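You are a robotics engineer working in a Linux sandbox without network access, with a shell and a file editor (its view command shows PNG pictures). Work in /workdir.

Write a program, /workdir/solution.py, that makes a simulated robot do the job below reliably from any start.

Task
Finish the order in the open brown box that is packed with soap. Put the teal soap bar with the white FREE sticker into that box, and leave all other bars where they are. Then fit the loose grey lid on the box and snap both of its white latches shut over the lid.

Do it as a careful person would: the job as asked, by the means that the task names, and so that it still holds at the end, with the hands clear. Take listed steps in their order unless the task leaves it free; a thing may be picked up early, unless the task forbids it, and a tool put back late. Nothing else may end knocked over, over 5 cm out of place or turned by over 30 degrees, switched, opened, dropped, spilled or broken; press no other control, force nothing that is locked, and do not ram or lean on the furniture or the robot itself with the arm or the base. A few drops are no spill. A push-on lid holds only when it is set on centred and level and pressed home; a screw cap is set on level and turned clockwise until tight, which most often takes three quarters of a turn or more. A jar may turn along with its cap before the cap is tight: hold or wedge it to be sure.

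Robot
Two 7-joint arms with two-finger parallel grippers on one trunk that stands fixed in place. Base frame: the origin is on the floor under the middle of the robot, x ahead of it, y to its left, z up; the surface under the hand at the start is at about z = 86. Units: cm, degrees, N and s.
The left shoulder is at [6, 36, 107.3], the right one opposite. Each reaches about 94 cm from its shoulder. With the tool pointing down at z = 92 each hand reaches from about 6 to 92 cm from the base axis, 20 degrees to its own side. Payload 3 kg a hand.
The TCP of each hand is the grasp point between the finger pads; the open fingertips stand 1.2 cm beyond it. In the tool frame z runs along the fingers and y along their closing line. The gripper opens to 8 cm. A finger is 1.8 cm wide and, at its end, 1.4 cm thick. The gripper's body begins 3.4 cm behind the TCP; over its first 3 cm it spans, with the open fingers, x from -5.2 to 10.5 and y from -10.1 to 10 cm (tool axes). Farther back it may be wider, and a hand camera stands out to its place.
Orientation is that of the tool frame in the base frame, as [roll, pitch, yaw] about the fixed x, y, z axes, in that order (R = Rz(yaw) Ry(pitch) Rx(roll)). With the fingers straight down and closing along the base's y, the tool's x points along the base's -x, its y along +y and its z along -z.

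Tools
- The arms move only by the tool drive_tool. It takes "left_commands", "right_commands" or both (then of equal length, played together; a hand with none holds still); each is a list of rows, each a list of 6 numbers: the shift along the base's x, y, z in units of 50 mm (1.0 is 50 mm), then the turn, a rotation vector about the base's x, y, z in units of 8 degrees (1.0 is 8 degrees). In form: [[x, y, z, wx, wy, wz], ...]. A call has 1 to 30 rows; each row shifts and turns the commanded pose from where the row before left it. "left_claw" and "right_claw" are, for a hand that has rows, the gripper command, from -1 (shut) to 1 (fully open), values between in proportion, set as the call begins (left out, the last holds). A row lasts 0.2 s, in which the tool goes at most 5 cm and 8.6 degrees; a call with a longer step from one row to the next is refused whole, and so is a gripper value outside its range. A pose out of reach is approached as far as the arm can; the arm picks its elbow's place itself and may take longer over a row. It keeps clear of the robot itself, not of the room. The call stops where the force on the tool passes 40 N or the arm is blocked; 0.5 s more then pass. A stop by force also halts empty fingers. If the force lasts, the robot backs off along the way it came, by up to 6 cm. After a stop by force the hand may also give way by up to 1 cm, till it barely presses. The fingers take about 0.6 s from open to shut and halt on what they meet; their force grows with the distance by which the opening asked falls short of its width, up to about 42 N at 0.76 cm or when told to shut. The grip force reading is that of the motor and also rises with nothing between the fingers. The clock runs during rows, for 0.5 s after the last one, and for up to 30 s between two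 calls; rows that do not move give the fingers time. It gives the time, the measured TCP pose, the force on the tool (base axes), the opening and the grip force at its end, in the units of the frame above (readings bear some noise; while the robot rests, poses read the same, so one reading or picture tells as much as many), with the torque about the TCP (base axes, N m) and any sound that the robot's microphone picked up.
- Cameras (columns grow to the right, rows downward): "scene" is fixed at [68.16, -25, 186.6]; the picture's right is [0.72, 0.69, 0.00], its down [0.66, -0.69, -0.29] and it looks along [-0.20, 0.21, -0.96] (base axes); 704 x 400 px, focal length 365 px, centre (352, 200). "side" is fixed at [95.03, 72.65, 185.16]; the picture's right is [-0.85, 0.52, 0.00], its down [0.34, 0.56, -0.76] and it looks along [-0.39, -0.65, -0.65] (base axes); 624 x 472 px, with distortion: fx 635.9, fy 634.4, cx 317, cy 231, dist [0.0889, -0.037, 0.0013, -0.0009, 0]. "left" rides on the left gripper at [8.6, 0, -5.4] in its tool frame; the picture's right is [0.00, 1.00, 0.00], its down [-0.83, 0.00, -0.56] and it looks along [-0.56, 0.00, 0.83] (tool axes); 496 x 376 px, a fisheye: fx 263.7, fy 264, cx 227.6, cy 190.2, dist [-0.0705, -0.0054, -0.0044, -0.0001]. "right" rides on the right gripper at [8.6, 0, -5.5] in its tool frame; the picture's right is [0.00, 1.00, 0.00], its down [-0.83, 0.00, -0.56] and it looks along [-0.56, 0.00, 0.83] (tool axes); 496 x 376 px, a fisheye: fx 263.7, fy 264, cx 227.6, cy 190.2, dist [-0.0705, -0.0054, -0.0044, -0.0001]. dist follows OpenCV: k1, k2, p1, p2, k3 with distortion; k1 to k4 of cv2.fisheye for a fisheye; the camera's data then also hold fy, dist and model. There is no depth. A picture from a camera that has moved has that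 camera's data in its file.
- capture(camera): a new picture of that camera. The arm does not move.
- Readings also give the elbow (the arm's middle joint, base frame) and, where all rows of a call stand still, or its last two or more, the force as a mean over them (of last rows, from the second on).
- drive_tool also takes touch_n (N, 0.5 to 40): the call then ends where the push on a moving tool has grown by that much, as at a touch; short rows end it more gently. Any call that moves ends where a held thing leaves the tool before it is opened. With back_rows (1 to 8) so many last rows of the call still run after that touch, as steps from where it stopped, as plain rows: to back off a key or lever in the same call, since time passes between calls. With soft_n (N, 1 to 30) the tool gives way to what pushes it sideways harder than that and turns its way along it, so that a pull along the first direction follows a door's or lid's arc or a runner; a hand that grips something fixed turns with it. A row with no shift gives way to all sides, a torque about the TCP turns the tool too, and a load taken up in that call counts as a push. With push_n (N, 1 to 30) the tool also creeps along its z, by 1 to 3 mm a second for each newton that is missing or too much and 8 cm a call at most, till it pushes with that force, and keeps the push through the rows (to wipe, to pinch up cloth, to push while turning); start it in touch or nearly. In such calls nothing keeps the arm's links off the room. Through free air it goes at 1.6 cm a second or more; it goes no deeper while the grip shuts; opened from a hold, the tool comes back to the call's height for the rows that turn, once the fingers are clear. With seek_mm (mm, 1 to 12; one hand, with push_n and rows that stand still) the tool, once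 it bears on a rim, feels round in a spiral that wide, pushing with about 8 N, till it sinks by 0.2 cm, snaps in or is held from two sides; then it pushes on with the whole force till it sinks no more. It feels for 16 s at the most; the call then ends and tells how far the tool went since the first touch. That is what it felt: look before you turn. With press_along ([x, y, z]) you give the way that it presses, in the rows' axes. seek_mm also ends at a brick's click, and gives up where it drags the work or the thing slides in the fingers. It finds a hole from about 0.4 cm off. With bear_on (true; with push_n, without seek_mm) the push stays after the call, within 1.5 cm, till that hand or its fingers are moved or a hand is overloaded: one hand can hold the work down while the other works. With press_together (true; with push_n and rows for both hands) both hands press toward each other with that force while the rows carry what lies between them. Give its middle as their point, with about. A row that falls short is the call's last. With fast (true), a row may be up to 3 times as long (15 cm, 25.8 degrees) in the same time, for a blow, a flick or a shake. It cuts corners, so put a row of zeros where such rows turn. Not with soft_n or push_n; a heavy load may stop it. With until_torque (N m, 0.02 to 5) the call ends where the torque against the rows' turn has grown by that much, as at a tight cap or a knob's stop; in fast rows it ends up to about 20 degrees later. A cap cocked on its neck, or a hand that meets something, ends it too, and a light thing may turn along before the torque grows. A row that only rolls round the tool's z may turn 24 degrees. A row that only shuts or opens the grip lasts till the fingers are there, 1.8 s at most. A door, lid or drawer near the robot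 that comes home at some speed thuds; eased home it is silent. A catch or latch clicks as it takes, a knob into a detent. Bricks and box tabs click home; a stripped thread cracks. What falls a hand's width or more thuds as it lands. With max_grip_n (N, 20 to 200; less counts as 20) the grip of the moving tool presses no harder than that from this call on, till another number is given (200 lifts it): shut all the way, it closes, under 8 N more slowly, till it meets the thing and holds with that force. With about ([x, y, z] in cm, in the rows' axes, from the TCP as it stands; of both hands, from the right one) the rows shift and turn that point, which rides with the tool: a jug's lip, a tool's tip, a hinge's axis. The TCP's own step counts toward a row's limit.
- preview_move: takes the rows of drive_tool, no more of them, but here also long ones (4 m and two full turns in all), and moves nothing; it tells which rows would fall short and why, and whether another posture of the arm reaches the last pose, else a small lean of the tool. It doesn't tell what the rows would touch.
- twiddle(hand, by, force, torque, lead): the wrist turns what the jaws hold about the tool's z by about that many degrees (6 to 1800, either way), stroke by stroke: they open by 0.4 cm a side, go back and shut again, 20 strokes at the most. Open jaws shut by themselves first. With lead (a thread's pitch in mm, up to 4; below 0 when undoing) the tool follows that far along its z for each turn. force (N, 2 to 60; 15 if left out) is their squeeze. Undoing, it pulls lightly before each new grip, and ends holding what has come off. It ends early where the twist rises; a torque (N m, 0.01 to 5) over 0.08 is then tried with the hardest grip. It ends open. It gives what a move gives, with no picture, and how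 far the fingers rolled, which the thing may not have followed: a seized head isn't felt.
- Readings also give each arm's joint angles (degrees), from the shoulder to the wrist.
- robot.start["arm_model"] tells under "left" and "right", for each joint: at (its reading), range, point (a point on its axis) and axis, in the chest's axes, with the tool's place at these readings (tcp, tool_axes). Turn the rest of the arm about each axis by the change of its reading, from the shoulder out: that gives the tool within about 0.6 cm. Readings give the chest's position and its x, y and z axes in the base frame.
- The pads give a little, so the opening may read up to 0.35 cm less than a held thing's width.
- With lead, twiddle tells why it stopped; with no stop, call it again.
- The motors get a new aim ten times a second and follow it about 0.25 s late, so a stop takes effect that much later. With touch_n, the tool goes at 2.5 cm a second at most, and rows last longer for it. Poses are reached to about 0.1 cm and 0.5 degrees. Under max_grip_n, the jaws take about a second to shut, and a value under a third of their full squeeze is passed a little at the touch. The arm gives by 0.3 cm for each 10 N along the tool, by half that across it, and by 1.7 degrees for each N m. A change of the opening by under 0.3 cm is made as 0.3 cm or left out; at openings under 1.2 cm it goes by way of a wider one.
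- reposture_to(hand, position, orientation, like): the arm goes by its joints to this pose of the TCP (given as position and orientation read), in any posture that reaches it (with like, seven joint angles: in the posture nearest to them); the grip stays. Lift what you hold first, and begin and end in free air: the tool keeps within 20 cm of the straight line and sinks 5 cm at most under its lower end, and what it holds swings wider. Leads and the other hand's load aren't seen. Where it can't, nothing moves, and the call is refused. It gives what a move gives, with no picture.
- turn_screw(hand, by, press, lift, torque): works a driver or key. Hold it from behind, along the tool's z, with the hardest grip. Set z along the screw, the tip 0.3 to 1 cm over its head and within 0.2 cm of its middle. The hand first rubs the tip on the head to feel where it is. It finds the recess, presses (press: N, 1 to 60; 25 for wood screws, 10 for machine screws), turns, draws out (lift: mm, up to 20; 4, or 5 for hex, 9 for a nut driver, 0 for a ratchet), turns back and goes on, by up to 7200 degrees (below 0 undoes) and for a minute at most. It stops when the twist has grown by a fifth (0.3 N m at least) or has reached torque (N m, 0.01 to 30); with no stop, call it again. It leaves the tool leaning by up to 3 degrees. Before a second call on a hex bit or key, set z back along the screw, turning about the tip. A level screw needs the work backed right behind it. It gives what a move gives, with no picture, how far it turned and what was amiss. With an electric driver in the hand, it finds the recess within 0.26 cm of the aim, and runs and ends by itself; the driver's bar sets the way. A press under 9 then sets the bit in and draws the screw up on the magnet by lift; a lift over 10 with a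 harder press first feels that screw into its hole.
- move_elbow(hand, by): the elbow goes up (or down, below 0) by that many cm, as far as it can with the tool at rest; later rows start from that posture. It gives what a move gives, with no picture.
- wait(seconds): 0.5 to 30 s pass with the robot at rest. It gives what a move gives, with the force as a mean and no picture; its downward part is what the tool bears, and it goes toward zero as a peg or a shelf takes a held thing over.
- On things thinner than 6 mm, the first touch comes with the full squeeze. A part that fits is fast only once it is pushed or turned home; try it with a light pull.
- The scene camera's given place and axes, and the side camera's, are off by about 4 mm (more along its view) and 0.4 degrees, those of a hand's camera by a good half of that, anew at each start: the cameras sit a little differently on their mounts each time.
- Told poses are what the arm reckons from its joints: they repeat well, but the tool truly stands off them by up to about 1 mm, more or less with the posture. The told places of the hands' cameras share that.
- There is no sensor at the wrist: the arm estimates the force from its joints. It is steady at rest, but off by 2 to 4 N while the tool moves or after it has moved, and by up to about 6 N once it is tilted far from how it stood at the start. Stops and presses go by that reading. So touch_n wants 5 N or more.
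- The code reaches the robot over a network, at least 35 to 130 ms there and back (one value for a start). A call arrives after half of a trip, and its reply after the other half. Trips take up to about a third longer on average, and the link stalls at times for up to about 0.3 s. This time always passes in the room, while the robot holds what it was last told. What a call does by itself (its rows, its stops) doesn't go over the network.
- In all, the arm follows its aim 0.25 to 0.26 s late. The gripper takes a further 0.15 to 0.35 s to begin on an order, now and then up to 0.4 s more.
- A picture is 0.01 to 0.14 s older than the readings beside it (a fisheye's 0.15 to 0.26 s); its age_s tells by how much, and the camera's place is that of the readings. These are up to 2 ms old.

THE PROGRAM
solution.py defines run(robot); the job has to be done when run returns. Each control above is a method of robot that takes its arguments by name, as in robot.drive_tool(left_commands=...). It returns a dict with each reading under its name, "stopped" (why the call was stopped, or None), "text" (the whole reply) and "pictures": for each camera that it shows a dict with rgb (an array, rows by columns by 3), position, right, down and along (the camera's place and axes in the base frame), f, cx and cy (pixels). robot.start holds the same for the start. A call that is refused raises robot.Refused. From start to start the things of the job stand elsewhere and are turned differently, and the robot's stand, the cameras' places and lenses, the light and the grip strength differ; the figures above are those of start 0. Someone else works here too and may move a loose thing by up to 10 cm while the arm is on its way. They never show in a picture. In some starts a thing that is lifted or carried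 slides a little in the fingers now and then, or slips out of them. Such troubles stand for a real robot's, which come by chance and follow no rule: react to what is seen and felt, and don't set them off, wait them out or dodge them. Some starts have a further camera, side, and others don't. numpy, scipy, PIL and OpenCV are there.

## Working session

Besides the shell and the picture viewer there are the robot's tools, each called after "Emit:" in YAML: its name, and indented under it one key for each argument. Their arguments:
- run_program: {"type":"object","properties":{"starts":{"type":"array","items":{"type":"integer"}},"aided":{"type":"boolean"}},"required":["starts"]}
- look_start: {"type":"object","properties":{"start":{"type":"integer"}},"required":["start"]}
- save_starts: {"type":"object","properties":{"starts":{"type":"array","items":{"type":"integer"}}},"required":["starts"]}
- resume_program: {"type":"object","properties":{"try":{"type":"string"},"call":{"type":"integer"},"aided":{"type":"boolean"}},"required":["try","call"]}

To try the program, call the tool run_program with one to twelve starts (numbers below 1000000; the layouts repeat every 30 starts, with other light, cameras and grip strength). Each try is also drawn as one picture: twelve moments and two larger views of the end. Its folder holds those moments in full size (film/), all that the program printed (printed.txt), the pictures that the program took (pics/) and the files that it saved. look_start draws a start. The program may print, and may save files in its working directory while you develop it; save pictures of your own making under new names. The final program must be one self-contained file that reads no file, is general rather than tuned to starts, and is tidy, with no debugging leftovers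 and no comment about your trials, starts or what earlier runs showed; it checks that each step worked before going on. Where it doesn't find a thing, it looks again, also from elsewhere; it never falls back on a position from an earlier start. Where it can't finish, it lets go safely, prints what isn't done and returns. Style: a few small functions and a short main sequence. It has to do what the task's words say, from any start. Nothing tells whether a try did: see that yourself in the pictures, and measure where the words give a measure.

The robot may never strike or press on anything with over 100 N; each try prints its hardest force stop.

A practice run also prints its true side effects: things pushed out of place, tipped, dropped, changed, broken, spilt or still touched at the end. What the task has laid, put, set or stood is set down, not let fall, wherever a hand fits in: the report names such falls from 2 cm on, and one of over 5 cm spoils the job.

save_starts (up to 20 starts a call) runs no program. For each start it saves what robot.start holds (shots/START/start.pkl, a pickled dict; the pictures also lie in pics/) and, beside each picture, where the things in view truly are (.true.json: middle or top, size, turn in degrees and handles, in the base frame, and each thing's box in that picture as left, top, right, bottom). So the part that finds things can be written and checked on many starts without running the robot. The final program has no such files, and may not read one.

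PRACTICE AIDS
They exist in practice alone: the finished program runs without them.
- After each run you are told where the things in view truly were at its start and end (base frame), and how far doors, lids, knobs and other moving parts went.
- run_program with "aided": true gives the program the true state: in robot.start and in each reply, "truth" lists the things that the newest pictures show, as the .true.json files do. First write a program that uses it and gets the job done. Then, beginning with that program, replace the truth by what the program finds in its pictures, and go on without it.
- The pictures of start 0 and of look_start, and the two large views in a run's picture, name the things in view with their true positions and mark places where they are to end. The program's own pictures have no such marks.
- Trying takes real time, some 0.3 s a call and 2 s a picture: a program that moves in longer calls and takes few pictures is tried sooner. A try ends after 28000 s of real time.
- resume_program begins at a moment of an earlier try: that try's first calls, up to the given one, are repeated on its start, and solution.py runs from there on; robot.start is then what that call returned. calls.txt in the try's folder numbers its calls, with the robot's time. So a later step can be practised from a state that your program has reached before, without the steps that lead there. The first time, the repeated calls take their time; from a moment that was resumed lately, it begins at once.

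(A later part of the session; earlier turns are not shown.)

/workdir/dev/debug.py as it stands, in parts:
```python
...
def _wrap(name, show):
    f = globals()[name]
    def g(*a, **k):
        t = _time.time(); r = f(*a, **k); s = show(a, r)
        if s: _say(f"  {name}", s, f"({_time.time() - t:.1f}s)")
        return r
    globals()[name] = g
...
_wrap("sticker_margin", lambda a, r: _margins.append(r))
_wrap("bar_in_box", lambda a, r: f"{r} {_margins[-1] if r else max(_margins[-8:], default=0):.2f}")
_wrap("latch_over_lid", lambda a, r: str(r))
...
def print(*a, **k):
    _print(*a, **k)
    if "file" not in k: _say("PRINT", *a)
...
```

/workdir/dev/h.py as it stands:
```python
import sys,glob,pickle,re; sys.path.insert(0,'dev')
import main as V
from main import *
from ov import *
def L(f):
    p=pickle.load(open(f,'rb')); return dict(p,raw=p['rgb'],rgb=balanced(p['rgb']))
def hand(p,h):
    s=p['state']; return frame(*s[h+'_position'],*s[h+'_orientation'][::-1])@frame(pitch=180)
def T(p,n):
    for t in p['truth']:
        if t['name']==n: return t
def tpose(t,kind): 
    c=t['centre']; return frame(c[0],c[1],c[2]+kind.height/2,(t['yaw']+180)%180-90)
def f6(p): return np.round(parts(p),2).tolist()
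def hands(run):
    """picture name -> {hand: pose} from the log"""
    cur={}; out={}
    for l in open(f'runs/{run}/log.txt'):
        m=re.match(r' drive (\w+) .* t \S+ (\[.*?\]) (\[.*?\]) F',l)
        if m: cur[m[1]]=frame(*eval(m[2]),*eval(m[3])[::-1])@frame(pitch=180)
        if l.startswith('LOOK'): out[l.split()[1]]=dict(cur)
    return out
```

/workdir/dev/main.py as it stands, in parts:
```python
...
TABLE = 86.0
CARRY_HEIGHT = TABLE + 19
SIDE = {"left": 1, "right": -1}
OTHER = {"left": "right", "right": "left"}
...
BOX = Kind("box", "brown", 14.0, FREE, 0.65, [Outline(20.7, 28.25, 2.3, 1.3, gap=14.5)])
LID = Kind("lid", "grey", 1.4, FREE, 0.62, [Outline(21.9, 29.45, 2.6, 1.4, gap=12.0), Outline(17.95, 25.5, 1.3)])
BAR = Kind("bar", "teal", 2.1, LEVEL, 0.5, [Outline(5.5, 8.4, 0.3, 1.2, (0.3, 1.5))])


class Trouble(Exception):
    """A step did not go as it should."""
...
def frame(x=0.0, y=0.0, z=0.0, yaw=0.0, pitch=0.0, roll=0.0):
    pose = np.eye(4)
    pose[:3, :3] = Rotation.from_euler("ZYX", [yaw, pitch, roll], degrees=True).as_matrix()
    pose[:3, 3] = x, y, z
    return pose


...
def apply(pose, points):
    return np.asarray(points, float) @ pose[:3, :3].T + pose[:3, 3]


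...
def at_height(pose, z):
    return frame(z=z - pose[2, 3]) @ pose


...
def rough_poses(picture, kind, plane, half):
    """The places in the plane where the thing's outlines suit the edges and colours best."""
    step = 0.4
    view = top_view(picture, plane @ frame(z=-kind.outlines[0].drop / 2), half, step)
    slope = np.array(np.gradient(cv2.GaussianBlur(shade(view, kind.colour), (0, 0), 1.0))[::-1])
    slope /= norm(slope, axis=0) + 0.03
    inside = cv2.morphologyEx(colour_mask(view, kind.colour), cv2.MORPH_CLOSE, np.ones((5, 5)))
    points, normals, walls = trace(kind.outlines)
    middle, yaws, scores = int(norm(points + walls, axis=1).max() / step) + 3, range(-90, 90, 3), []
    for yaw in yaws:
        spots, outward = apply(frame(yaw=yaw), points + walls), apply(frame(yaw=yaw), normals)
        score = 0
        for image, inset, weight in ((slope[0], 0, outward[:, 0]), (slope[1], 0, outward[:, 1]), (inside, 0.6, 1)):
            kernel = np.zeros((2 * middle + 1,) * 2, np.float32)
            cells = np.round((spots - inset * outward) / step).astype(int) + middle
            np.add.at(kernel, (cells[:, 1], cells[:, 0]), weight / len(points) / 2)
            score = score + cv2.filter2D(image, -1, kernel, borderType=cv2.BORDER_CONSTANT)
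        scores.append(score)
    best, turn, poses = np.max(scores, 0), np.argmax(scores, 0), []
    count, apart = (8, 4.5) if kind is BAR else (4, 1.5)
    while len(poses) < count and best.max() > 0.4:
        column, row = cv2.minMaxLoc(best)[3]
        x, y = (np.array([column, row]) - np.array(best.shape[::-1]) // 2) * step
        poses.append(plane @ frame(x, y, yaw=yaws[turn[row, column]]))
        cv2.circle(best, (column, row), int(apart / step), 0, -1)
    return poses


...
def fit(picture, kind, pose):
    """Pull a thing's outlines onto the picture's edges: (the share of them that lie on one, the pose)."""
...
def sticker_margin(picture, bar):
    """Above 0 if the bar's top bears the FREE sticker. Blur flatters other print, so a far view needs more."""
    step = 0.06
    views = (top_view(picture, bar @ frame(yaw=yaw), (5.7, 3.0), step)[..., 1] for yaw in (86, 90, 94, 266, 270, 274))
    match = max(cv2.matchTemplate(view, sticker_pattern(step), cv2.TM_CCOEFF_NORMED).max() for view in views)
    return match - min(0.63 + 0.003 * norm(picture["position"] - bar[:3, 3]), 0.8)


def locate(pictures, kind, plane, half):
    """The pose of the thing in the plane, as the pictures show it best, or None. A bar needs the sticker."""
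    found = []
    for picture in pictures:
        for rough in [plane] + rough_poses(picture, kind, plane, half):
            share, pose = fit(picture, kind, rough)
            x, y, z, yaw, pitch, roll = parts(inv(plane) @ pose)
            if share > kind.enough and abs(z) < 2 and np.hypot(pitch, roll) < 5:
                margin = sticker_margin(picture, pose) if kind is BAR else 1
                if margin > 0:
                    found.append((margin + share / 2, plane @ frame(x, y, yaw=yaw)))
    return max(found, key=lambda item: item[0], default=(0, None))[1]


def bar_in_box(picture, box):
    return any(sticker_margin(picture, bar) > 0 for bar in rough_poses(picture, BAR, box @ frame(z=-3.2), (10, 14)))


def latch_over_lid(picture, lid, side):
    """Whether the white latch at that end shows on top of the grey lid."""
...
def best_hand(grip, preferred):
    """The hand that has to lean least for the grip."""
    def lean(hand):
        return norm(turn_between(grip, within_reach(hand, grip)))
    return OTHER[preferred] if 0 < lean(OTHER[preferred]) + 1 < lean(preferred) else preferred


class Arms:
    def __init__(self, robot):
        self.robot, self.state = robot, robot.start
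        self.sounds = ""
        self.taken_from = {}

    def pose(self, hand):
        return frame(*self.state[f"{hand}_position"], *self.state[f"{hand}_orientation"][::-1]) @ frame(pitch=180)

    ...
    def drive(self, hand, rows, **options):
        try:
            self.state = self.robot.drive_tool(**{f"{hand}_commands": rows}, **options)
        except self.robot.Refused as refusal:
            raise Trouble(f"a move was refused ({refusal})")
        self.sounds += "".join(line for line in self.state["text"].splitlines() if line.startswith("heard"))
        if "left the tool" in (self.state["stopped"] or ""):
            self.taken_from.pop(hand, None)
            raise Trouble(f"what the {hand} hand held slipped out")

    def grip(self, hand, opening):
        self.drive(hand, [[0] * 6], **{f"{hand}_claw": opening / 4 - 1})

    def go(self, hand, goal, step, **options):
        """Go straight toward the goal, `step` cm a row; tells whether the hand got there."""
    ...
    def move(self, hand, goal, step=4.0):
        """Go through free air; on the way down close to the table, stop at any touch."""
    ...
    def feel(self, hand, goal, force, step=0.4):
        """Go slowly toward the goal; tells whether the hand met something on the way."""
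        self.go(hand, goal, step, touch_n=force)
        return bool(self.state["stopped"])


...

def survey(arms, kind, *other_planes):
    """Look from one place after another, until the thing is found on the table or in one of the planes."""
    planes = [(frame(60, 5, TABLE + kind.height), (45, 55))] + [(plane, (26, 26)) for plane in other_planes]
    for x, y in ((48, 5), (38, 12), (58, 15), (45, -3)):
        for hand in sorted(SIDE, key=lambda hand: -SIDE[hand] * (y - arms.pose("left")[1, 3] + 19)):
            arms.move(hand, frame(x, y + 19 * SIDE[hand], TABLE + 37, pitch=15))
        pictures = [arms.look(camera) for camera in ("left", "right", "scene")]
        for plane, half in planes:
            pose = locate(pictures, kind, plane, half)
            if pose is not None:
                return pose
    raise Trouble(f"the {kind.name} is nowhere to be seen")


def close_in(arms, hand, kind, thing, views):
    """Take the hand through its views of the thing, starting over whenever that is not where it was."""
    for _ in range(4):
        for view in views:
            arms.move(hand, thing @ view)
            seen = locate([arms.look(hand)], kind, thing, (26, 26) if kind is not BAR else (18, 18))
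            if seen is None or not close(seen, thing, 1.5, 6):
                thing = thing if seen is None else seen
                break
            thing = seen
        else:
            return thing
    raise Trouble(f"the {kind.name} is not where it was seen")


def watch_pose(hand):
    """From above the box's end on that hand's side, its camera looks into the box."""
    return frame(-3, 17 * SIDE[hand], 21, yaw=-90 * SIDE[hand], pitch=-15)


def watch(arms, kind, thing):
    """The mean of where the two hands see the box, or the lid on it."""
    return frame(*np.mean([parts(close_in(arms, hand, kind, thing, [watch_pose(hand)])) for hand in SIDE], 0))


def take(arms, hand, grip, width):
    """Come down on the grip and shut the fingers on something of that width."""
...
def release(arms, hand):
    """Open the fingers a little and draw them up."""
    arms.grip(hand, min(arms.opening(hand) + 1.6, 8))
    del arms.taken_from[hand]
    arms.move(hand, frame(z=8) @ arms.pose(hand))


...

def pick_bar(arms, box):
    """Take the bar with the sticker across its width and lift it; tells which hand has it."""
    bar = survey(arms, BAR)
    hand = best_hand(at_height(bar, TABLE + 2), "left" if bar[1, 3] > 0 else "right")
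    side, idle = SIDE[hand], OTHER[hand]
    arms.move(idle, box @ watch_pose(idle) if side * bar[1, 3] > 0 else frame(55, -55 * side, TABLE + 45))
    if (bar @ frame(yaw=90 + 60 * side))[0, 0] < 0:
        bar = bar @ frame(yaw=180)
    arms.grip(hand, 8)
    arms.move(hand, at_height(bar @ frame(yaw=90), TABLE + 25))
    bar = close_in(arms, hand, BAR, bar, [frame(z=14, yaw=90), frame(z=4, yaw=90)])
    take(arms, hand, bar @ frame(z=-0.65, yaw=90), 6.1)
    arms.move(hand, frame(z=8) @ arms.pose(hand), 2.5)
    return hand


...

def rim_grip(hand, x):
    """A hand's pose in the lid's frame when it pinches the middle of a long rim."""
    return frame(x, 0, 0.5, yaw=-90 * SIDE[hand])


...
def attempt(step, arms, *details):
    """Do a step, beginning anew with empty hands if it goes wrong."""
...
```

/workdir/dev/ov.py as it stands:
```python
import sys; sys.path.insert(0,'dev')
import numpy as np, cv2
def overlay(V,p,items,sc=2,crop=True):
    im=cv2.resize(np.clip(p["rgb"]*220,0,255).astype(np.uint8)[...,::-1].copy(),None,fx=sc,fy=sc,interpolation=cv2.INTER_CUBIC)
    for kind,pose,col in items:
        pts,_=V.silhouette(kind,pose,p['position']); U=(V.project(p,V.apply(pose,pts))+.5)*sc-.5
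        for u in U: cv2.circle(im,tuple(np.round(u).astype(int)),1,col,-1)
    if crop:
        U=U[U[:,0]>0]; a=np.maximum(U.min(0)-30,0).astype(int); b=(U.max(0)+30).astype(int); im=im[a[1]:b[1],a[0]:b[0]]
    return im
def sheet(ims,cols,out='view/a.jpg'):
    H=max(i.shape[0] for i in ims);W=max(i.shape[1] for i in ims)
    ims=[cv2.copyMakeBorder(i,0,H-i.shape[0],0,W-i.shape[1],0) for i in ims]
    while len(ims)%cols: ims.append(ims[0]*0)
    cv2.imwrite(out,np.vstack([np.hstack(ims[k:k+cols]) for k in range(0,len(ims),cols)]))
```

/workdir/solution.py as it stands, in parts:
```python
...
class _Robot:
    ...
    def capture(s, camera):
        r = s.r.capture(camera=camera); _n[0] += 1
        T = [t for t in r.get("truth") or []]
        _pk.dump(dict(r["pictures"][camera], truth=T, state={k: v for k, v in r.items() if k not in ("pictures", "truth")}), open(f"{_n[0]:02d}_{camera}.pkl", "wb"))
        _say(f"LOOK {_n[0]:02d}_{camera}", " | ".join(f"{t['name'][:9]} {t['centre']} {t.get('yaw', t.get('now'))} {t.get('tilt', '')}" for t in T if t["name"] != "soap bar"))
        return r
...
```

```bash
cd /workdir && cp dev/main.py dev/main_v2.py && python3 - <<'E'
s=open('dev/main.py').read()
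def rep(a,b):
    global s
    assert s.count(a)==1,a
    s=s.replace(a,b)
rep('''(0.3, 1.5))])
''','''(0.3, 1.5))])
FACE_DOWN_BAR = BAR._replace(enough=0.7)
''')
rep("(8, 4.5) if kind is BAR else (4, 1.5)",'(8, 4.5) if kind.name == "bar" else (4, 1.5)')
rep('''def locate(pictures, kind, plane, half):
    """The pose of the thing in the plane, as the pictures show it best, or None. A bar needs the sticker."""
''','''def merit(picture, kind, pose, expected):
    """Above 0 for the thing wanted: a bar is known by its sticker or, face down, by where it fell."""
    if kind is BAR:
        return sticker_margin(picture, pose)
    return 1 - norm((pose - expected)[:3, 3]) / 14 if kind is FACE_DOWN_BAR else 1


def locate(pictures, kind, plane, half):
    """The pose of the thing in the plane, as the pictures show it best, or None."""
''')
rep("margin = sticker_margin(picture, pose) if kind is BAR else 1","margin = merit(picture, kind, pose, plane)")
rep('''def bar_in_box(picture, box):
    return any(sticker_margin(picture, bar) > 0 for bar in rough_poses(picture, BAR, box @ frame(z=-3.2), (10, 14)))


''','')
rep('''        self.taken_from = {}
''','''        self.taken_from = {}
        self.slipped_from = self.slipped_at = None
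''')
rep('''            self.taken_from.pop(hand, None)
''','''            self.taken_from.pop(hand, None)
            self.slipped_from, self.slipped_at = hand, self.pose(hand)
''')
rep('''def survey(arms, kind, *other_planes):
    """Look from one place after another, until the thing is found on the table or in one of the planes."""
    planes = [(frame(60, 5, TABLE + kind.height), (45, 55))] + [(plane, (26, 26)) for plane in other_planes]
''','''def survey(arms, kind, *other_planes):
    """Look from one place after another, until the thing is found on the table or in one of the planes."""
    table = [] if kind is FACE_DOWN_BAR else [(frame(60, 5, TABLE + kind.height), (45, 55))]
    planes = table + [(plane, (26, 26)) for plane in other_planes]
''')
rep("(26, 26) if kind is not BAR else (18, 18)",'(18, 18) if kind.name == "bar" else (26, 26)')
a=s.index("def pick_bar("); b=s.index("def rim_grip(")
s=s[:a]+'''def find_bar(arms):
    try:
        return BAR, survey(arms, BAR)
    except Trouble:
        if not arms.slipped_from:
            raise
        return FACE_DOWN_BAR, survey(arms, FACE_DOWN_BAR, frame(*arms.slipped_at[:2, 3], TABLE + BAR.height))


def make_room(arms, hand, bar, box):
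    """If the hand would not fit in beside the box, draw the bar away from it with the fingertips."""
    body = apply(inv(box) @ bar, [(x, y, 0) for x in (-10, 0, 10) for y in (-10.5, 5.2)])
    if not np.all(np.abs(body[:, :2]) < (11, 16.5), 1).any():
        return bar
    x, y, z = apply(inv(box), bar[:3, 3])
    tips = box @ frame(x, y + 1.5 * SIDE[hand], z, yaw=-90 * SIDE[hand], pitch=-25)
    away = box @ frame(y=10 * SIDE[hand]) @ inv(box)
    arms.grip(hand, 0)
    arms.move(hand, tips @ frame(z=20))
    arms.feel(hand, tips, 8)
    arms.go(hand, away @ arms.pose(hand), 0.8, push_n=8)
    arms.move(hand, frame(z=20) @ arms.pose(hand))
    arms.slipped_at = away @ bar
    return away @ bar


def pick_bar(arms, kind, bar, box):
    """Take the bar across its width and hold it up before the box's nearer end; tells which hand has it."""
    hand = best_hand(at_height(bar, TABLE + 2), "left" if bar[1, 3] > 0 else "right")
    side, idle = SIDE[hand], OTHER[hand]
    arms.move(idle, box @ watch_pose(idle) if side * bar[1, 3] > 0 else frame(55, -55 * side, TABLE + 45))
    if (bar @ frame(yaw=90 + 60 * side))[0, 0] < 0:
        bar = bar @ frame(yaw=180)
    bar = make_room(arms, hand, bar, box)
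    arms.grip(hand, 8)
    arms.move(hand, at_height(bar @ frame(yaw=90), TABLE + 25))
    bar = close_in(arms, hand, kind, bar, [frame(z=14, yaw=90), frame(z=4, yaw=90)])
    take(arms, hand, bar @ frame(z=-0.65, yaw=90), 6.1)
    arms.move(hand, frame(z=8) @ arms.pose(hand), 2.5)
    end = np.sign(apply(inv(box), bar[:3, 3])[1])
    arms.move(hand, at_height(box @ frame(-2.5, 28 * end, yaw=-90 * side), CARRY_HEIGHT), 2.5)
    return hand


def in_box(hand, z):
    """A hand's pose in the box's frame over the place for the bar."""
    return frame(-2.5, 5 * SIDE[hand], z, yaw=-90 * SIDE[hand])


def lay_in_box(arms, hand, box):
    """Set the held bar down on the bars in the box."""
    arms.move(hand, at_height(box @ in_box(hand, 0), CARRY_HEIGHT), 2.5)
    if not arms.feel(hand, box @ in_box(hand, -6), 6, 0.3) or arms.pose(hand)[2, 3] > box[2, 3] - 1:
        raise Trouble("the bar did not come to rest in the box")
    release(arms, hand)
    arms.move(hand, box @ in_box(hand, 12))


def relay_in_box(arms, box):
    """Take up the bar that has slipped into the box and set it down squarely."""
    hand, arms.slipped_from = arms.slipped_from, None
    arms.grip(hand, 8)
    arms.move(hand, box @ in_box(hand, 6))
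    take(arms, hand, box @ in_box(hand, -3.4), 6.1)
    lay_in_box(arms, hand, box)


def sticker_in_box(arms, box):
    return any(sticker_margin(picture, bar) > 0 for picture in map(arms.look, SIDE)
               for bar in rough_poses(picture, BAR, box @ frame(z=-3.2), (10, 14)))


def pack_bar(arms):
    box = watch(arms, BOX, survey(arms, BOX))
    if not sticker_in_box(arms, box):
        kind, bar = find_bar(arms)
        lay_in_box(arms, pick_bar(arms, kind, bar, box), box)
        if kind is BAR and not sticker_in_box(arms, box):
            raise Trouble("the bar does not show in the box")
    elif arms.slipped_from:
        relay_in_box(arms, box)
    return box


'''+s[b:]
open('dev/main.py','w').write(s)
d=open('dev/debug.py').read().replace('_wrap("bar_in_box"','_wrap("sticker_in_box"')
open('dev/debug.py','w').write(d)
E
cat > /tmp/t11.py <<'E'
import sys; sys.path.insert(0,'dev')
from h import *
import json
for run,t in (('019_start0',(60.8,12.8)),('019_start10',(64.1,12.5))):
    fs=sorted(glob.glob(f'runs/{run}/*.pkl'))[-12:]
    for f in fs[:6]:
        p=L(f); q=locate([p],FACE_DOWN_BAR,frame(66,3,88.1),(26,26))
        print(f[5:],None if q is None else (f6(q)[:4],round(fit(p,BAR,q)[0],2)))
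# clearance of the hand's body in all layouts
for k in range(30):
    T_=json.load(open(glob.glob(f'shots/{k}/pics/*.true.json')[0]))
    th={}
    for g in glob.glob(f'shots/{k}/pics/*.true.json'):
        j=json.load(open(g)); 
        for t in (j if isinstance(j,list) else j['things']): th[t['name']]=t
    if 'stickered soap bar' not in th: print(k,'?'); continue
    bar=tpose(th['stickered soap bar'],BAR); box=tpose(th['storage box'],BOX)
    hand=best_hand(at_height(bar,88),'left'); side=SIDE[hand]
    if (bar@frame(yaw=90+60*side))[0,0]<0: bar=bar@frame(yaw=180)
    body=apply(inv(box)@bar,[(x,y,0) for x in (-10,0,10) for y in (-10.5,5.2)])
    print(k,hand[0],round((np.abs(body[:,:2])-(11,16.5)).max(1).min(),1),end='; ')
E
python3 /tmp/t11.py
```

```text
019_start0/24_left.pkl ([60.88, 12.67, 88.1, 65.61], np.float64(1.0))
019_start0/25_right.pkl ([61.04, 12.77, 88.1, 66.52], np.float64(0.68))
019_start0/26_scene.pkl ([60.1, 12.88, 88.1, 65.07], np.float64(1.0))
019_start0/27_left.pkl ([61.06, 12.63, 88.1, 65.75], np.float64(0.85))
019_start0/28_right.pkl ([73.47, -6.26, 88.1, 1.85], np.float64(0.73))
019_start0/29_scene.pkl ([65.16, -7.19, 88.1, 2.87], np.float64(0.86))
019_start10/26_left.pkl ([63.65, 11.97, 88.1, 17.48], np.float64(0.88))
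019_start10/27_right.pkl ([63.64, 12.11, 88.1, 18.26], np.float64(0.77))
019_start10/28_scene.pkl ([63.81, 11.89, 88.1, 19.01], np.float64(0.98))
019_start10/29_left.pkl None
019_start10/30_right.pkl ([73.06, -6.3, 88.1, 2.95], np.float64(0.85))
019_start10/31_scene.pkl ([63.81, 11.89, 88.1, 19.13], np.float64(0.98))
0 l 8.8; 1 l 20.0; 2 l 17.6; 3 l 6.3; 4 l 19.3; 5 l 12.7; 6 l 9.9; 7 l 4.6; 8 l 23.2; 9 l 16.7; 10 l 16.4; 11 l 12.7; 12 l 15.4; 13 r 11.9; 14 l 8.4; 15 l 13.1; 16 l 17.9; 17 l 7.7; 18 l 8.9; 19 l 19.8; 20 l 19.2; 21 l 24.1; 22 l 3.8; 23 l 21.4; 24 l 13.3; 25 l 12.8; Traceback (most recent call last):
  File "/tmp/t11.py", line 11, in <module>
    T_=json.load(open(glob.glob(f'shots/{k}/pics/*.true.json')[0]))
                      ~~~~~~~~~~~~~~~~~~~~~~~~~~~~~~~~~~~~~~~~^^^
IndexError: list index out of range
```

```bash
cd /workdir && python3 - <<'E'
s=open('dev/main.py').read()
def rep(a,b):
    global s
    assert s.count(a)==1,a
    s=s.replace(a,b)
rep('''def find_bar(arms):
    try:
        return BAR, survey(arms, BAR)
    except Trouble:
        if not arms.slipped_from:
            raise
        return FACE_DOWN_BAR, survey(arms, FACE_DOWN_BAR, frame(*arms.slipped_at[:2, 3], TABLE + BAR.height))
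''','''def find_bar(arms, box):
    """The bar with the sticker or, after a slip, the one that lies face down where it fell outside the box."""
    try:
        return BAR, survey(arms, BAR)
    except Trouble:
        if not arms.slipped_from:
            raise
    x, y, _ = apply(inv(box), arms.slipped_at[:3, 3])
    fell = at_height(box @ frame(x, np.sign(y) * max(abs(y), 23)), TABLE + BAR.height)
    return FACE_DOWN_BAR, survey(arms, FACE_DOWN_BAR, fell)
''')
rep("find_bar(arms)\n","find_bar(arms, box)\n")
rep("[:3, 3]) / 14 if","[:3, 3]) / 12 if")
open('dev/main.py','w').write(s)
E
cat > dev/droptest4.py <<'E'

# ---- development test: drop the bar once on its way over the rim, then let the program go on
_lay, _drops = lay_in_box, []
def lay_in_box(arms, hand, box):
    if _drops: return _lay(arms, hand, box)
    s = arms.robot.start
    key = round(s["left_position"][0] + s["left_position"][1], 2)
    y = _WHERE.get(key, 22); _drops.append(y); side = SIDE[hand]
    arms.move(hand, at_height(box @ frame(-2.5, y + 1, yaw=-90 * side), CARRY_HEIGHT), 2.5)
    with suppress(Trouble): arms.go(hand, at_height(box @ frame(-2.5, y - 6, yaw=-90 * side), CARRY_HEIGHT), 2.5, **{hand + "_claw": 1})
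    arms.taken_from.clear(); arms.slipped_from, arms.slipped_at = hand, arms.pose(hand)
    arms.move(hand, box @ watch_pose(hand))
    t = [t for t in arms.robot.capture(camera=hand)["truth"] if t["name"].startswith("stick")]
    raise Trouble(f"forced drop at {y}: {[(np.round(apply(inv(box), t['centre']), 1).tolist(), t['yaw'], t['tilt']) for t in t]}")
def run(robot):
    arms = Arms(_Robot(robot))
    with suppress(Trouble): attempt(pack_bar, arms); print("packed")
E
cat > dev/mk4.py <<'E'
import sys,pickle
W={}
for a in sys.argv[1:]:
    k,y=a.split(':'); s=pickle.load(open(f'shots/{k}/start.pkl','rb')); W[round(s["left_position"][0]+s["left_position"][1],2)]=float(y)
open('solution.py','w').write(''.join(open(f'dev/{n}.py').read() for n in ('main','debug','droptest4'))+f'\n_WHERE={W}\n')
E
python3 dev/mk4.py 0:22.9 4:22.8 9:14 12:20.5 8:18.5
```

```text
(no output)
```

Emit:
run_program:
  starts: [0,4,9,12,8]
  aided: true

```text
start 0: the program ran to its end; ended at 267 s after 135 calls; force stops 0; side effects: none; picture: runs/020_start0/film.png
truly, at the start (base frame, cm): stickered soap bar middle [47.8, 16.0, 87.0], turned 30.0 degrees; storage box middle [68.7, -13.3, 93.0], turned -88.0 degrees; left box-one latch middle [68.1, 1.6, 98.2], turned to 170.0 degrees (shut 0.0, open 170.0); right box-one latch middle [69.2, -28.1, 98.2], turned to 170.0 degrees (shut 0.0, open 170.0); soap bar middle [66.6, -18.9, 93.6], turned -87.0 degrees; soap bar middle [66.0, -19.1, 91.5], turned -88.0 degrees; soap bar middle [73.8, -18.7, 93.7], turned -86.0 degrees; soap bar middle [65.6, -19.2, 89.4], turned -88.0 degrees; soap bar middle [73.5, -18.9, 91.6], turned -87.0 degrees; soap bar middle [66.2, -7.4, 93.6], turned -88.0 degrees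; soap bar middle [65.2, -19.2, 87.3], turned -88.0 degrees; soap bar middle [73.1, -19.0, 89.5], turned -87.0 degrees; soap bar middle [73.4, -7.0, 93.7], turned -89.0 degrees; soap bar middle [65.5, -7.5, 91.5], turned -88.0 degrees; soap bar middle [78.1, 35.4, 88.4], turned -150.0 degrees; soap bar middle [72.6, -18.9, 87.4], turned -86.0 degrees
truly, at the end (base frame, cm): stickered soap bar middle [66.0, -7.9, 95.7], turned -87.0 degrees; storage box middle [68.7, -13.3, 93.0], turned -88.0 degrees; left box-one latch middle [68.1, 1.6, 98.2], turned to 170.0 degrees (shut 0.0, open 170.0); right box-one latch middle [69.2, -28.1, 98.2], turned to 170.0 degrees (shut 0.0, open 170.0); soap bar middle [66.2, -7.4, 93.6], turned -88.0 degrees; soap bar middle [73.4, -7.0, 93.6], turned -89.0 degrees; soap bar middle [65.5, -7.5, 91.5], turned -88.0 degrees; soap bar middle [66.6, -18.9, 93.6], turned -87.0 degrees; soap bar middle [73.0, -7.2, 91.5], turned -88.0 degrees; soap bar middle [73.8, -18.7, 93.6], turned -87.0 degrees; soap bar middle [65.1, -7.6, 89.4], turned -88.0 degrees; soap bar middle [66.0, -19.1, 91.5], turned -88.0 degrees; soap bar middle [72.6, -7.2, 89.4], turned -89.0 degrees; soap bar middle [73.4, -18.9, 91.5], turned -87.0 degrees; soap bar middle [64.8, -7.6, 87.3], turned -88.0 degrees; soap bar middle [65.6, -19.2, 89.4], turned -88.0 degrees
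truly, parts that move: left box-one latch turns from 0 (shut) to 170 (open) degrees: 170 at the start, 170 to 170 on the way, 170 at the end; right box-one latch turns from 0 (shut) to 170 (open) degrees: 170 at the start, 170 to 170 on the way, 170 at the end
pack_bar: forced drop at 22.9: [([-4.9, 25.0, -13.0], -47.0, 180)]
pack_bar: the bar is not where it was seen
packed

start 4: the program ran to its end; ended at 213 s after 101 calls; force stops 0; side effects: none; picture: runs/020_start4/film.png
truly, at the start (base frame, cm): stickered soap bar middle [59.4, 32.0, 87.0], turned -178.0 degrees; storage box middle [73.7, -13.3, 93.0], turned -88.0 degrees; left box-one latch middle [73.1, 1.6, 98.2], turned to 170.0 degrees (shut 0.0, open 170.0); right box-one latch middle [74.2, -28.1, 98.2], turned to 170.0 degrees (shut 0.0, open 170.0); soap bar middle [71.6, -19.0, 93.6], turned -87.0 degrees; box lid middle [49.0, -10.0, 86.7], turned -90.0 degrees; soap bar middle [71.0, -19.1, 91.5], turned -88.0 degrees; soap bar middle [71.2, -7.4, 93.6], turned -88.0 degrees; soap bar middle [70.6, -19.2, 89.4], turned -88.0 degrees; soap bar middle [70.5, -7.5, 91.5], turned -88.0 degrees; soap bar middle [70.2, -19.2, 87.3], turned -88.0 degrees; soap bar middle [78.8, -18.7, 93.7], turned -86.0 degrees; soap bar middle [70.1, -7.6, 89.4], turned -88.0 degrees
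truly, at the end (base frame, cm): stickered soap bar middle [71.3, -8.5, 95.7], turned 92.0 degrees; storage box middle [73.7, -13.3, 93.0], turned -88.0 degrees; left box-one latch middle [73.1, 1.6, 98.2], turned to 170.0 degrees (shut 0.0, open 170.0); right box-one latch middle [74.2, -28.1, 98.2], turned to 170.0 degrees (shut 0.0, open 170.0); soap bar middle [71.2, -7.4, 93.6], turned -88.0 degrees; soap bar middle [78.4, -7.0, 93.6], turned -89.0 degrees; soap bar middle [70.5, -7.5, 91.5], turned -88.0 degrees; soap bar middle [71.6, -19.0, 93.6], turned -87.0 degrees; soap bar middle [78.0, -7.2, 91.5], turned -88.0 degrees; soap bar middle [78.8, -18.7, 93.6], turned -87.0 degrees; soap bar middle [70.1, -7.6, 89.4], turned -88.0 degrees; soap bar middle [71.0, -19.1, 91.5], turned -88.0 degrees; soap bar middle [77.6, -7.2, 89.4], turned -89.0 degrees; soap bar middle [78.4, -18.9, 91.5], turned -87.0 degrees; soap bar middle [69.8, -7.6, 87.3], turned -88.0 degrees; soap bar middle [70.6, -19.2, 89.4], turned -88.0 degrees
truly, parts that move: left box-one latch turns from 0 (shut) to 170 (open) degrees: 170 at the start, 170 to 170 on the way, 170 at the end; right box-one latch turns from 0 (shut) to 170 (open) degrees: 170 at the start, 170 to 170 on the way, 170 at the end
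pack_bar: forced drop at 22.8: [([-2.2, 23.4, -13.0], 105.0, 0)]
pack_bar: what the left hand held slipped out
packed

start 9: the program ran to its end; ended at 111 s after 58 calls; force stops 0; side effects: none; picture: runs/020_start9/film.png
truly, at the start (base frame, cm): stickered soap bar middle [39.8, 30.3, 87.0], turned 154.0 degrees; storage box middle [68.7, -13.2, 93.0], turned -88.0 degrees; left box-one latch middle [68.1, 1.6, 98.2], turned to 170.0 degrees (shut 0.0, open 170.0); right box-one latch middle [69.2, -28.1, 98.2], turned to 170.0 degrees (shut 0.0, open 170.0); soap bar middle [66.6, -18.9, 93.6], turned -87.0 degrees; soap bar middle [66.0, -19.1, 91.5], turned -88.0 degrees; soap bar middle [66.2, -7.3, 93.6], turned -88.0 degrees; soap bar middle [65.6, -19.2, 89.4], turned -88.0 degrees; soap bar middle [73.4, -7.0, 93.7], turned -89.0 degrees; soap bar middle [73.9, -18.7, 93.7], turned -86.0 degrees; soap bar middle [65.5, -7.5, 91.5], turned -88.0 degrees; soap bar middle [73.5, -18.9, 91.6], turned -87.0 degrees; soap bar middle [73.0, -7.2, 91.6], turned -89.0 degrees; soap bar middle [65.2, -19.2, 87.3], turned -88.0 degrees; soap bar middle [65.1, -7.6, 89.4], turned -88.0 degrees; soap bar middle [73.1, -19.0, 89.5], turned -87.0 degrees
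truly, at the end (base frame, cm): stickered soap bar middle [65.8, -6.8, 95.7], turned 92.0 degrees; storage box middle [68.7, -13.2, 93.0], turned -88.0 degrees; left box-one latch middle [68.1, 1.6, 98.2], turned to 170.0 degrees (shut 0.0, open 170.0); right box-one latch middle [69.2, -28.1, 98.2], turned to 170.0 degrees (shut 0.0, open 170.0); soap bar middle [66.2, -7.3, 93.6], turned -88.0 degrees; soap bar middle [73.4, -7.0, 93.6], turned -89.0 degrees; soap bar middle [65.5, -7.5, 91.5], turned -88.0 degrees; soap bar middle [66.6, -18.9, 93.6], turned -87.0 degrees; soap bar middle [73.0, -7.2, 91.5], turned -88.0 degrees; soap bar middle [73.8, -18.7, 93.6], turned -87.0 degrees; soap bar middle [65.1, -7.6, 89.4], turned -88.0 degrees; soap bar middle [66.0, -19.1, 91.5], turned -88.0 degrees; soap bar middle [72.5, -7.2, 89.4], turned -89.0 degrees; soap bar middle [73.4, -18.9, 91.5], turned -87.0 degrees; soap bar middle [64.8, -7.6, 87.3], turned -88.0 degrees; soap bar middle [65.6, -19.2, 89.4], turned -88.0 degrees
truly, parts that move: left box-one latch turns from 0 (shut) to 170 (open) degrees: 170 at the start, 170 to 170 on the way, 170 at the end; right box-one latch turns from 0 (shut) to 170 (open) degrees: 170 at the start, 170 to 170 on the way, 170 at the end
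pack_bar: forced drop at 14.0: [([-2.6, 6.6, -4.3], 93.0, 0)]
packed

start 12: the program ran to its end; ended at 461 s after 221 calls; force stops 1, the hardest at 40 N; side effects: none; picture: runs/020_start12/film.png
truly, at the start (base frame, cm): stickered soap bar middle [31.8, 16.5, 87.0], turned -25.0 degrees; storage box middle [63.7, -8.3, 93.0], turned -88.0 degrees; left box-one latch middle [63.1, 6.6, 98.2], turned to 170.0 degrees (shut 0.0, open 170.0); right box-one latch middle [64.2, -23.1, 98.2], turned to 170.0 degrees (shut 0.0, open 170.0); soap bar middle [61.6, -13.9, 93.6], turned -87.0 degrees; soap bar middle [61.0, -14.1, 91.5], turned -88.0 degrees; soap bar middle [60.6, -14.2, 89.4], turned -88.0 degrees; soap bar middle [68.9, -13.7, 93.7], turned -86.0 degrees; soap bar middle [68.5, -13.9, 91.6], turned -87.0 degrees; soap bar middle [61.2, -2.4, 93.6], turned -88.0 degrees; soap bar middle [60.2, -14.2, 87.3], turned -88.0 degrees; soap bar middle [60.5, -2.5, 91.5], turned -88.0 degrees; soap bar middle [68.1, -14.0, 89.5], turned -87.0 degrees; soap bar middle [60.1, -2.6, 89.4], turned -88.0 degrees; soap bar middle [68.4, -2.0, 93.7], turned -89.0 degrees; box lid middle [39.0, -5.0, 86.7], turned -90.0 degrees
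truly, at the end (base frame, cm): stickered soap bar middle [61.0, -3.7, 95.7], turned 93.0 degrees; storage box middle [63.7, -8.3, 93.0], turned -88.0 degrees; left box-one latch middle [63.1, 6.6, 98.2], turned to 170.0 degrees (shut 0.0, open 170.0); right box-one latch middle [64.2, -23.1, 98.2], turned to 170.0 degrees (shut 0.0, open 170.0); soap bar middle [61.2, -2.4, 93.6], turned -88.0 degrees; soap bar middle [68.4, -2.0, 93.6], turned -89.0 degrees; soap bar middle [60.5, -2.5, 91.5], turned -88.0 degrees; soap bar middle [61.6, -14.0, 93.6], turned -87.0 degrees; soap bar middle [68.0, -2.2, 91.5], turned -88.0 degrees; soap bar middle [68.8, -13.7, 93.6], turned -87.0 degrees; soap bar middle [60.1, -2.6, 89.4], turned -88.0 degrees; soap bar middle [61.0, -14.1, 91.5], turned -88.0 degrees; soap bar middle [67.6, -2.3, 89.4], turned -89.0 degrees; soap bar middle [68.4, -13.9, 91.5], turned -87.0 degrees; soap bar middle [59.8, -2.6, 87.3], turned -88.0 degrees; soap bar middle [60.6, -14.2, 89.4], turned -88.0 degrees
truly, parts that move: left box-one latch turns from 0 (shut) to 170 (open) degrees: 170 at the start, 170 to 170 on the way, 170 at the end; right box-one latch turns from 0 (shut) to 170 (open) degrees: 170 at the start, 170 to 170 on the way, 170 at the end
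pack_bar: forced drop at 20.5: [([-6.0, 22.7, -13.0], 176.0, 180)]
pack_bar: the bar is not where it was seen
pack_bar: the left hand did not get there (stopped in row 3 (left hand): the force on the tool changed by as much as was asked; the commanded pose now lies on the row's line, as far along as the tool got)
pack_bar: the bar is not where it was seen
packed

start 8: the program ran to its end; ended at 366 s after 196 calls; force stops 0; side effects: none; picture: runs/020_start8/film.png
truly, at the start (base frame, cm): stickered soap bar middle [51.5, 33.3, 87.0], turned -101.0 degrees; storage box middle [63.7, -13.3, 93.0], turned -88.0 degrees; left box-one latch middle [63.1, 1.6, 98.2], turned to 170.0 degrees (shut 0.0, open 170.0); right box-one latch middle [64.2, -28.1, 98.2], turned to 170.0 degrees (shut 0.0, open 170.0); soap bar middle [61.6, -18.9, 93.6], turned -87.0 degrees; soap bar middle [61.0, -19.1, 91.5], turned -88.0 degrees; soap bar middle [68.8, -18.7, 93.7], turned -86.0 degrees; soap bar middle [60.6, -19.2, 89.4], turned -88.0 degrees; soap bar middle [68.5, -18.9, 91.6], turned -87.0 degrees; soap bar middle [60.2, -19.2, 87.3], turned -88.0 degrees; soap bar middle [61.2, -7.4, 93.6], turned -88.0 degrees; soap bar middle [68.1, -19.0, 89.5], turned -87.0 degrees; soap bar middle [60.5, -7.5, 91.5], turned -88.0 degrees; soap bar middle [67.6, -18.9, 87.4], turned -86.0 degrees
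truly, at the end (base frame, cm): stickered soap bar middle [61.0, -8.2, 95.7], turned 92.0 degrees; storage box middle [63.7, -13.3, 93.0], turned -88.0 degrees; left box-one latch middle [63.1, 1.6, 98.2], turned to 170.0 degrees (shut 0.0, open 170.0); right box-one latch middle [64.2, -28.1, 98.2], turned to 170.0 degrees (shut 0.0, open 170.0); soap bar middle [61.2, -7.4, 93.6], turned -88.0 degrees; soap bar middle [68.4, -7.0, 93.6], turned -89.0 degrees; soap bar middle [60.6, -7.5, 91.5], turned -88.0 degrees; soap bar middle [61.6, -18.9, 93.6], turned -87.0 degrees; soap bar middle [68.0, -7.2, 91.5], turned -88.0 degrees; soap bar middle [68.8, -18.7, 93.6], turned -87.0 degrees; soap bar middle [60.1, -7.6, 89.4], turned -88.0 degrees; soap bar middle [61.0, -19.1, 91.5], turned -88.0 degrees; soap bar middle [67.5, -7.2, 89.4], turned -89.0 degrees; soap bar middle [68.4, -18.9, 91.5], turned -87.0 degrees; soap bar middle [59.8, -7.6, 87.3], turned -88.0 degrees; soap bar middle [60.6, -19.2, 89.4], turned -88.0 degrees
truly, parts that move: left box-one latch turns from 0 (shut) to 170 (open) degrees: 170 at the start, 170 to 170 on the way, 170 at the end; right box-one latch turns from 0 (shut) to 170 (open) degrees: 170 at the start, 170 to 170 on the way, 170 at the end
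pack_bar: forced drop at 18.5: [([-7.5, 24.8, -13.0], 164.0, 180)]
pack_bar: the bar is not where it was seen
pack_bar: the bar is not where it was seen
pack_bar: the bar is not where it was seen
packed
```

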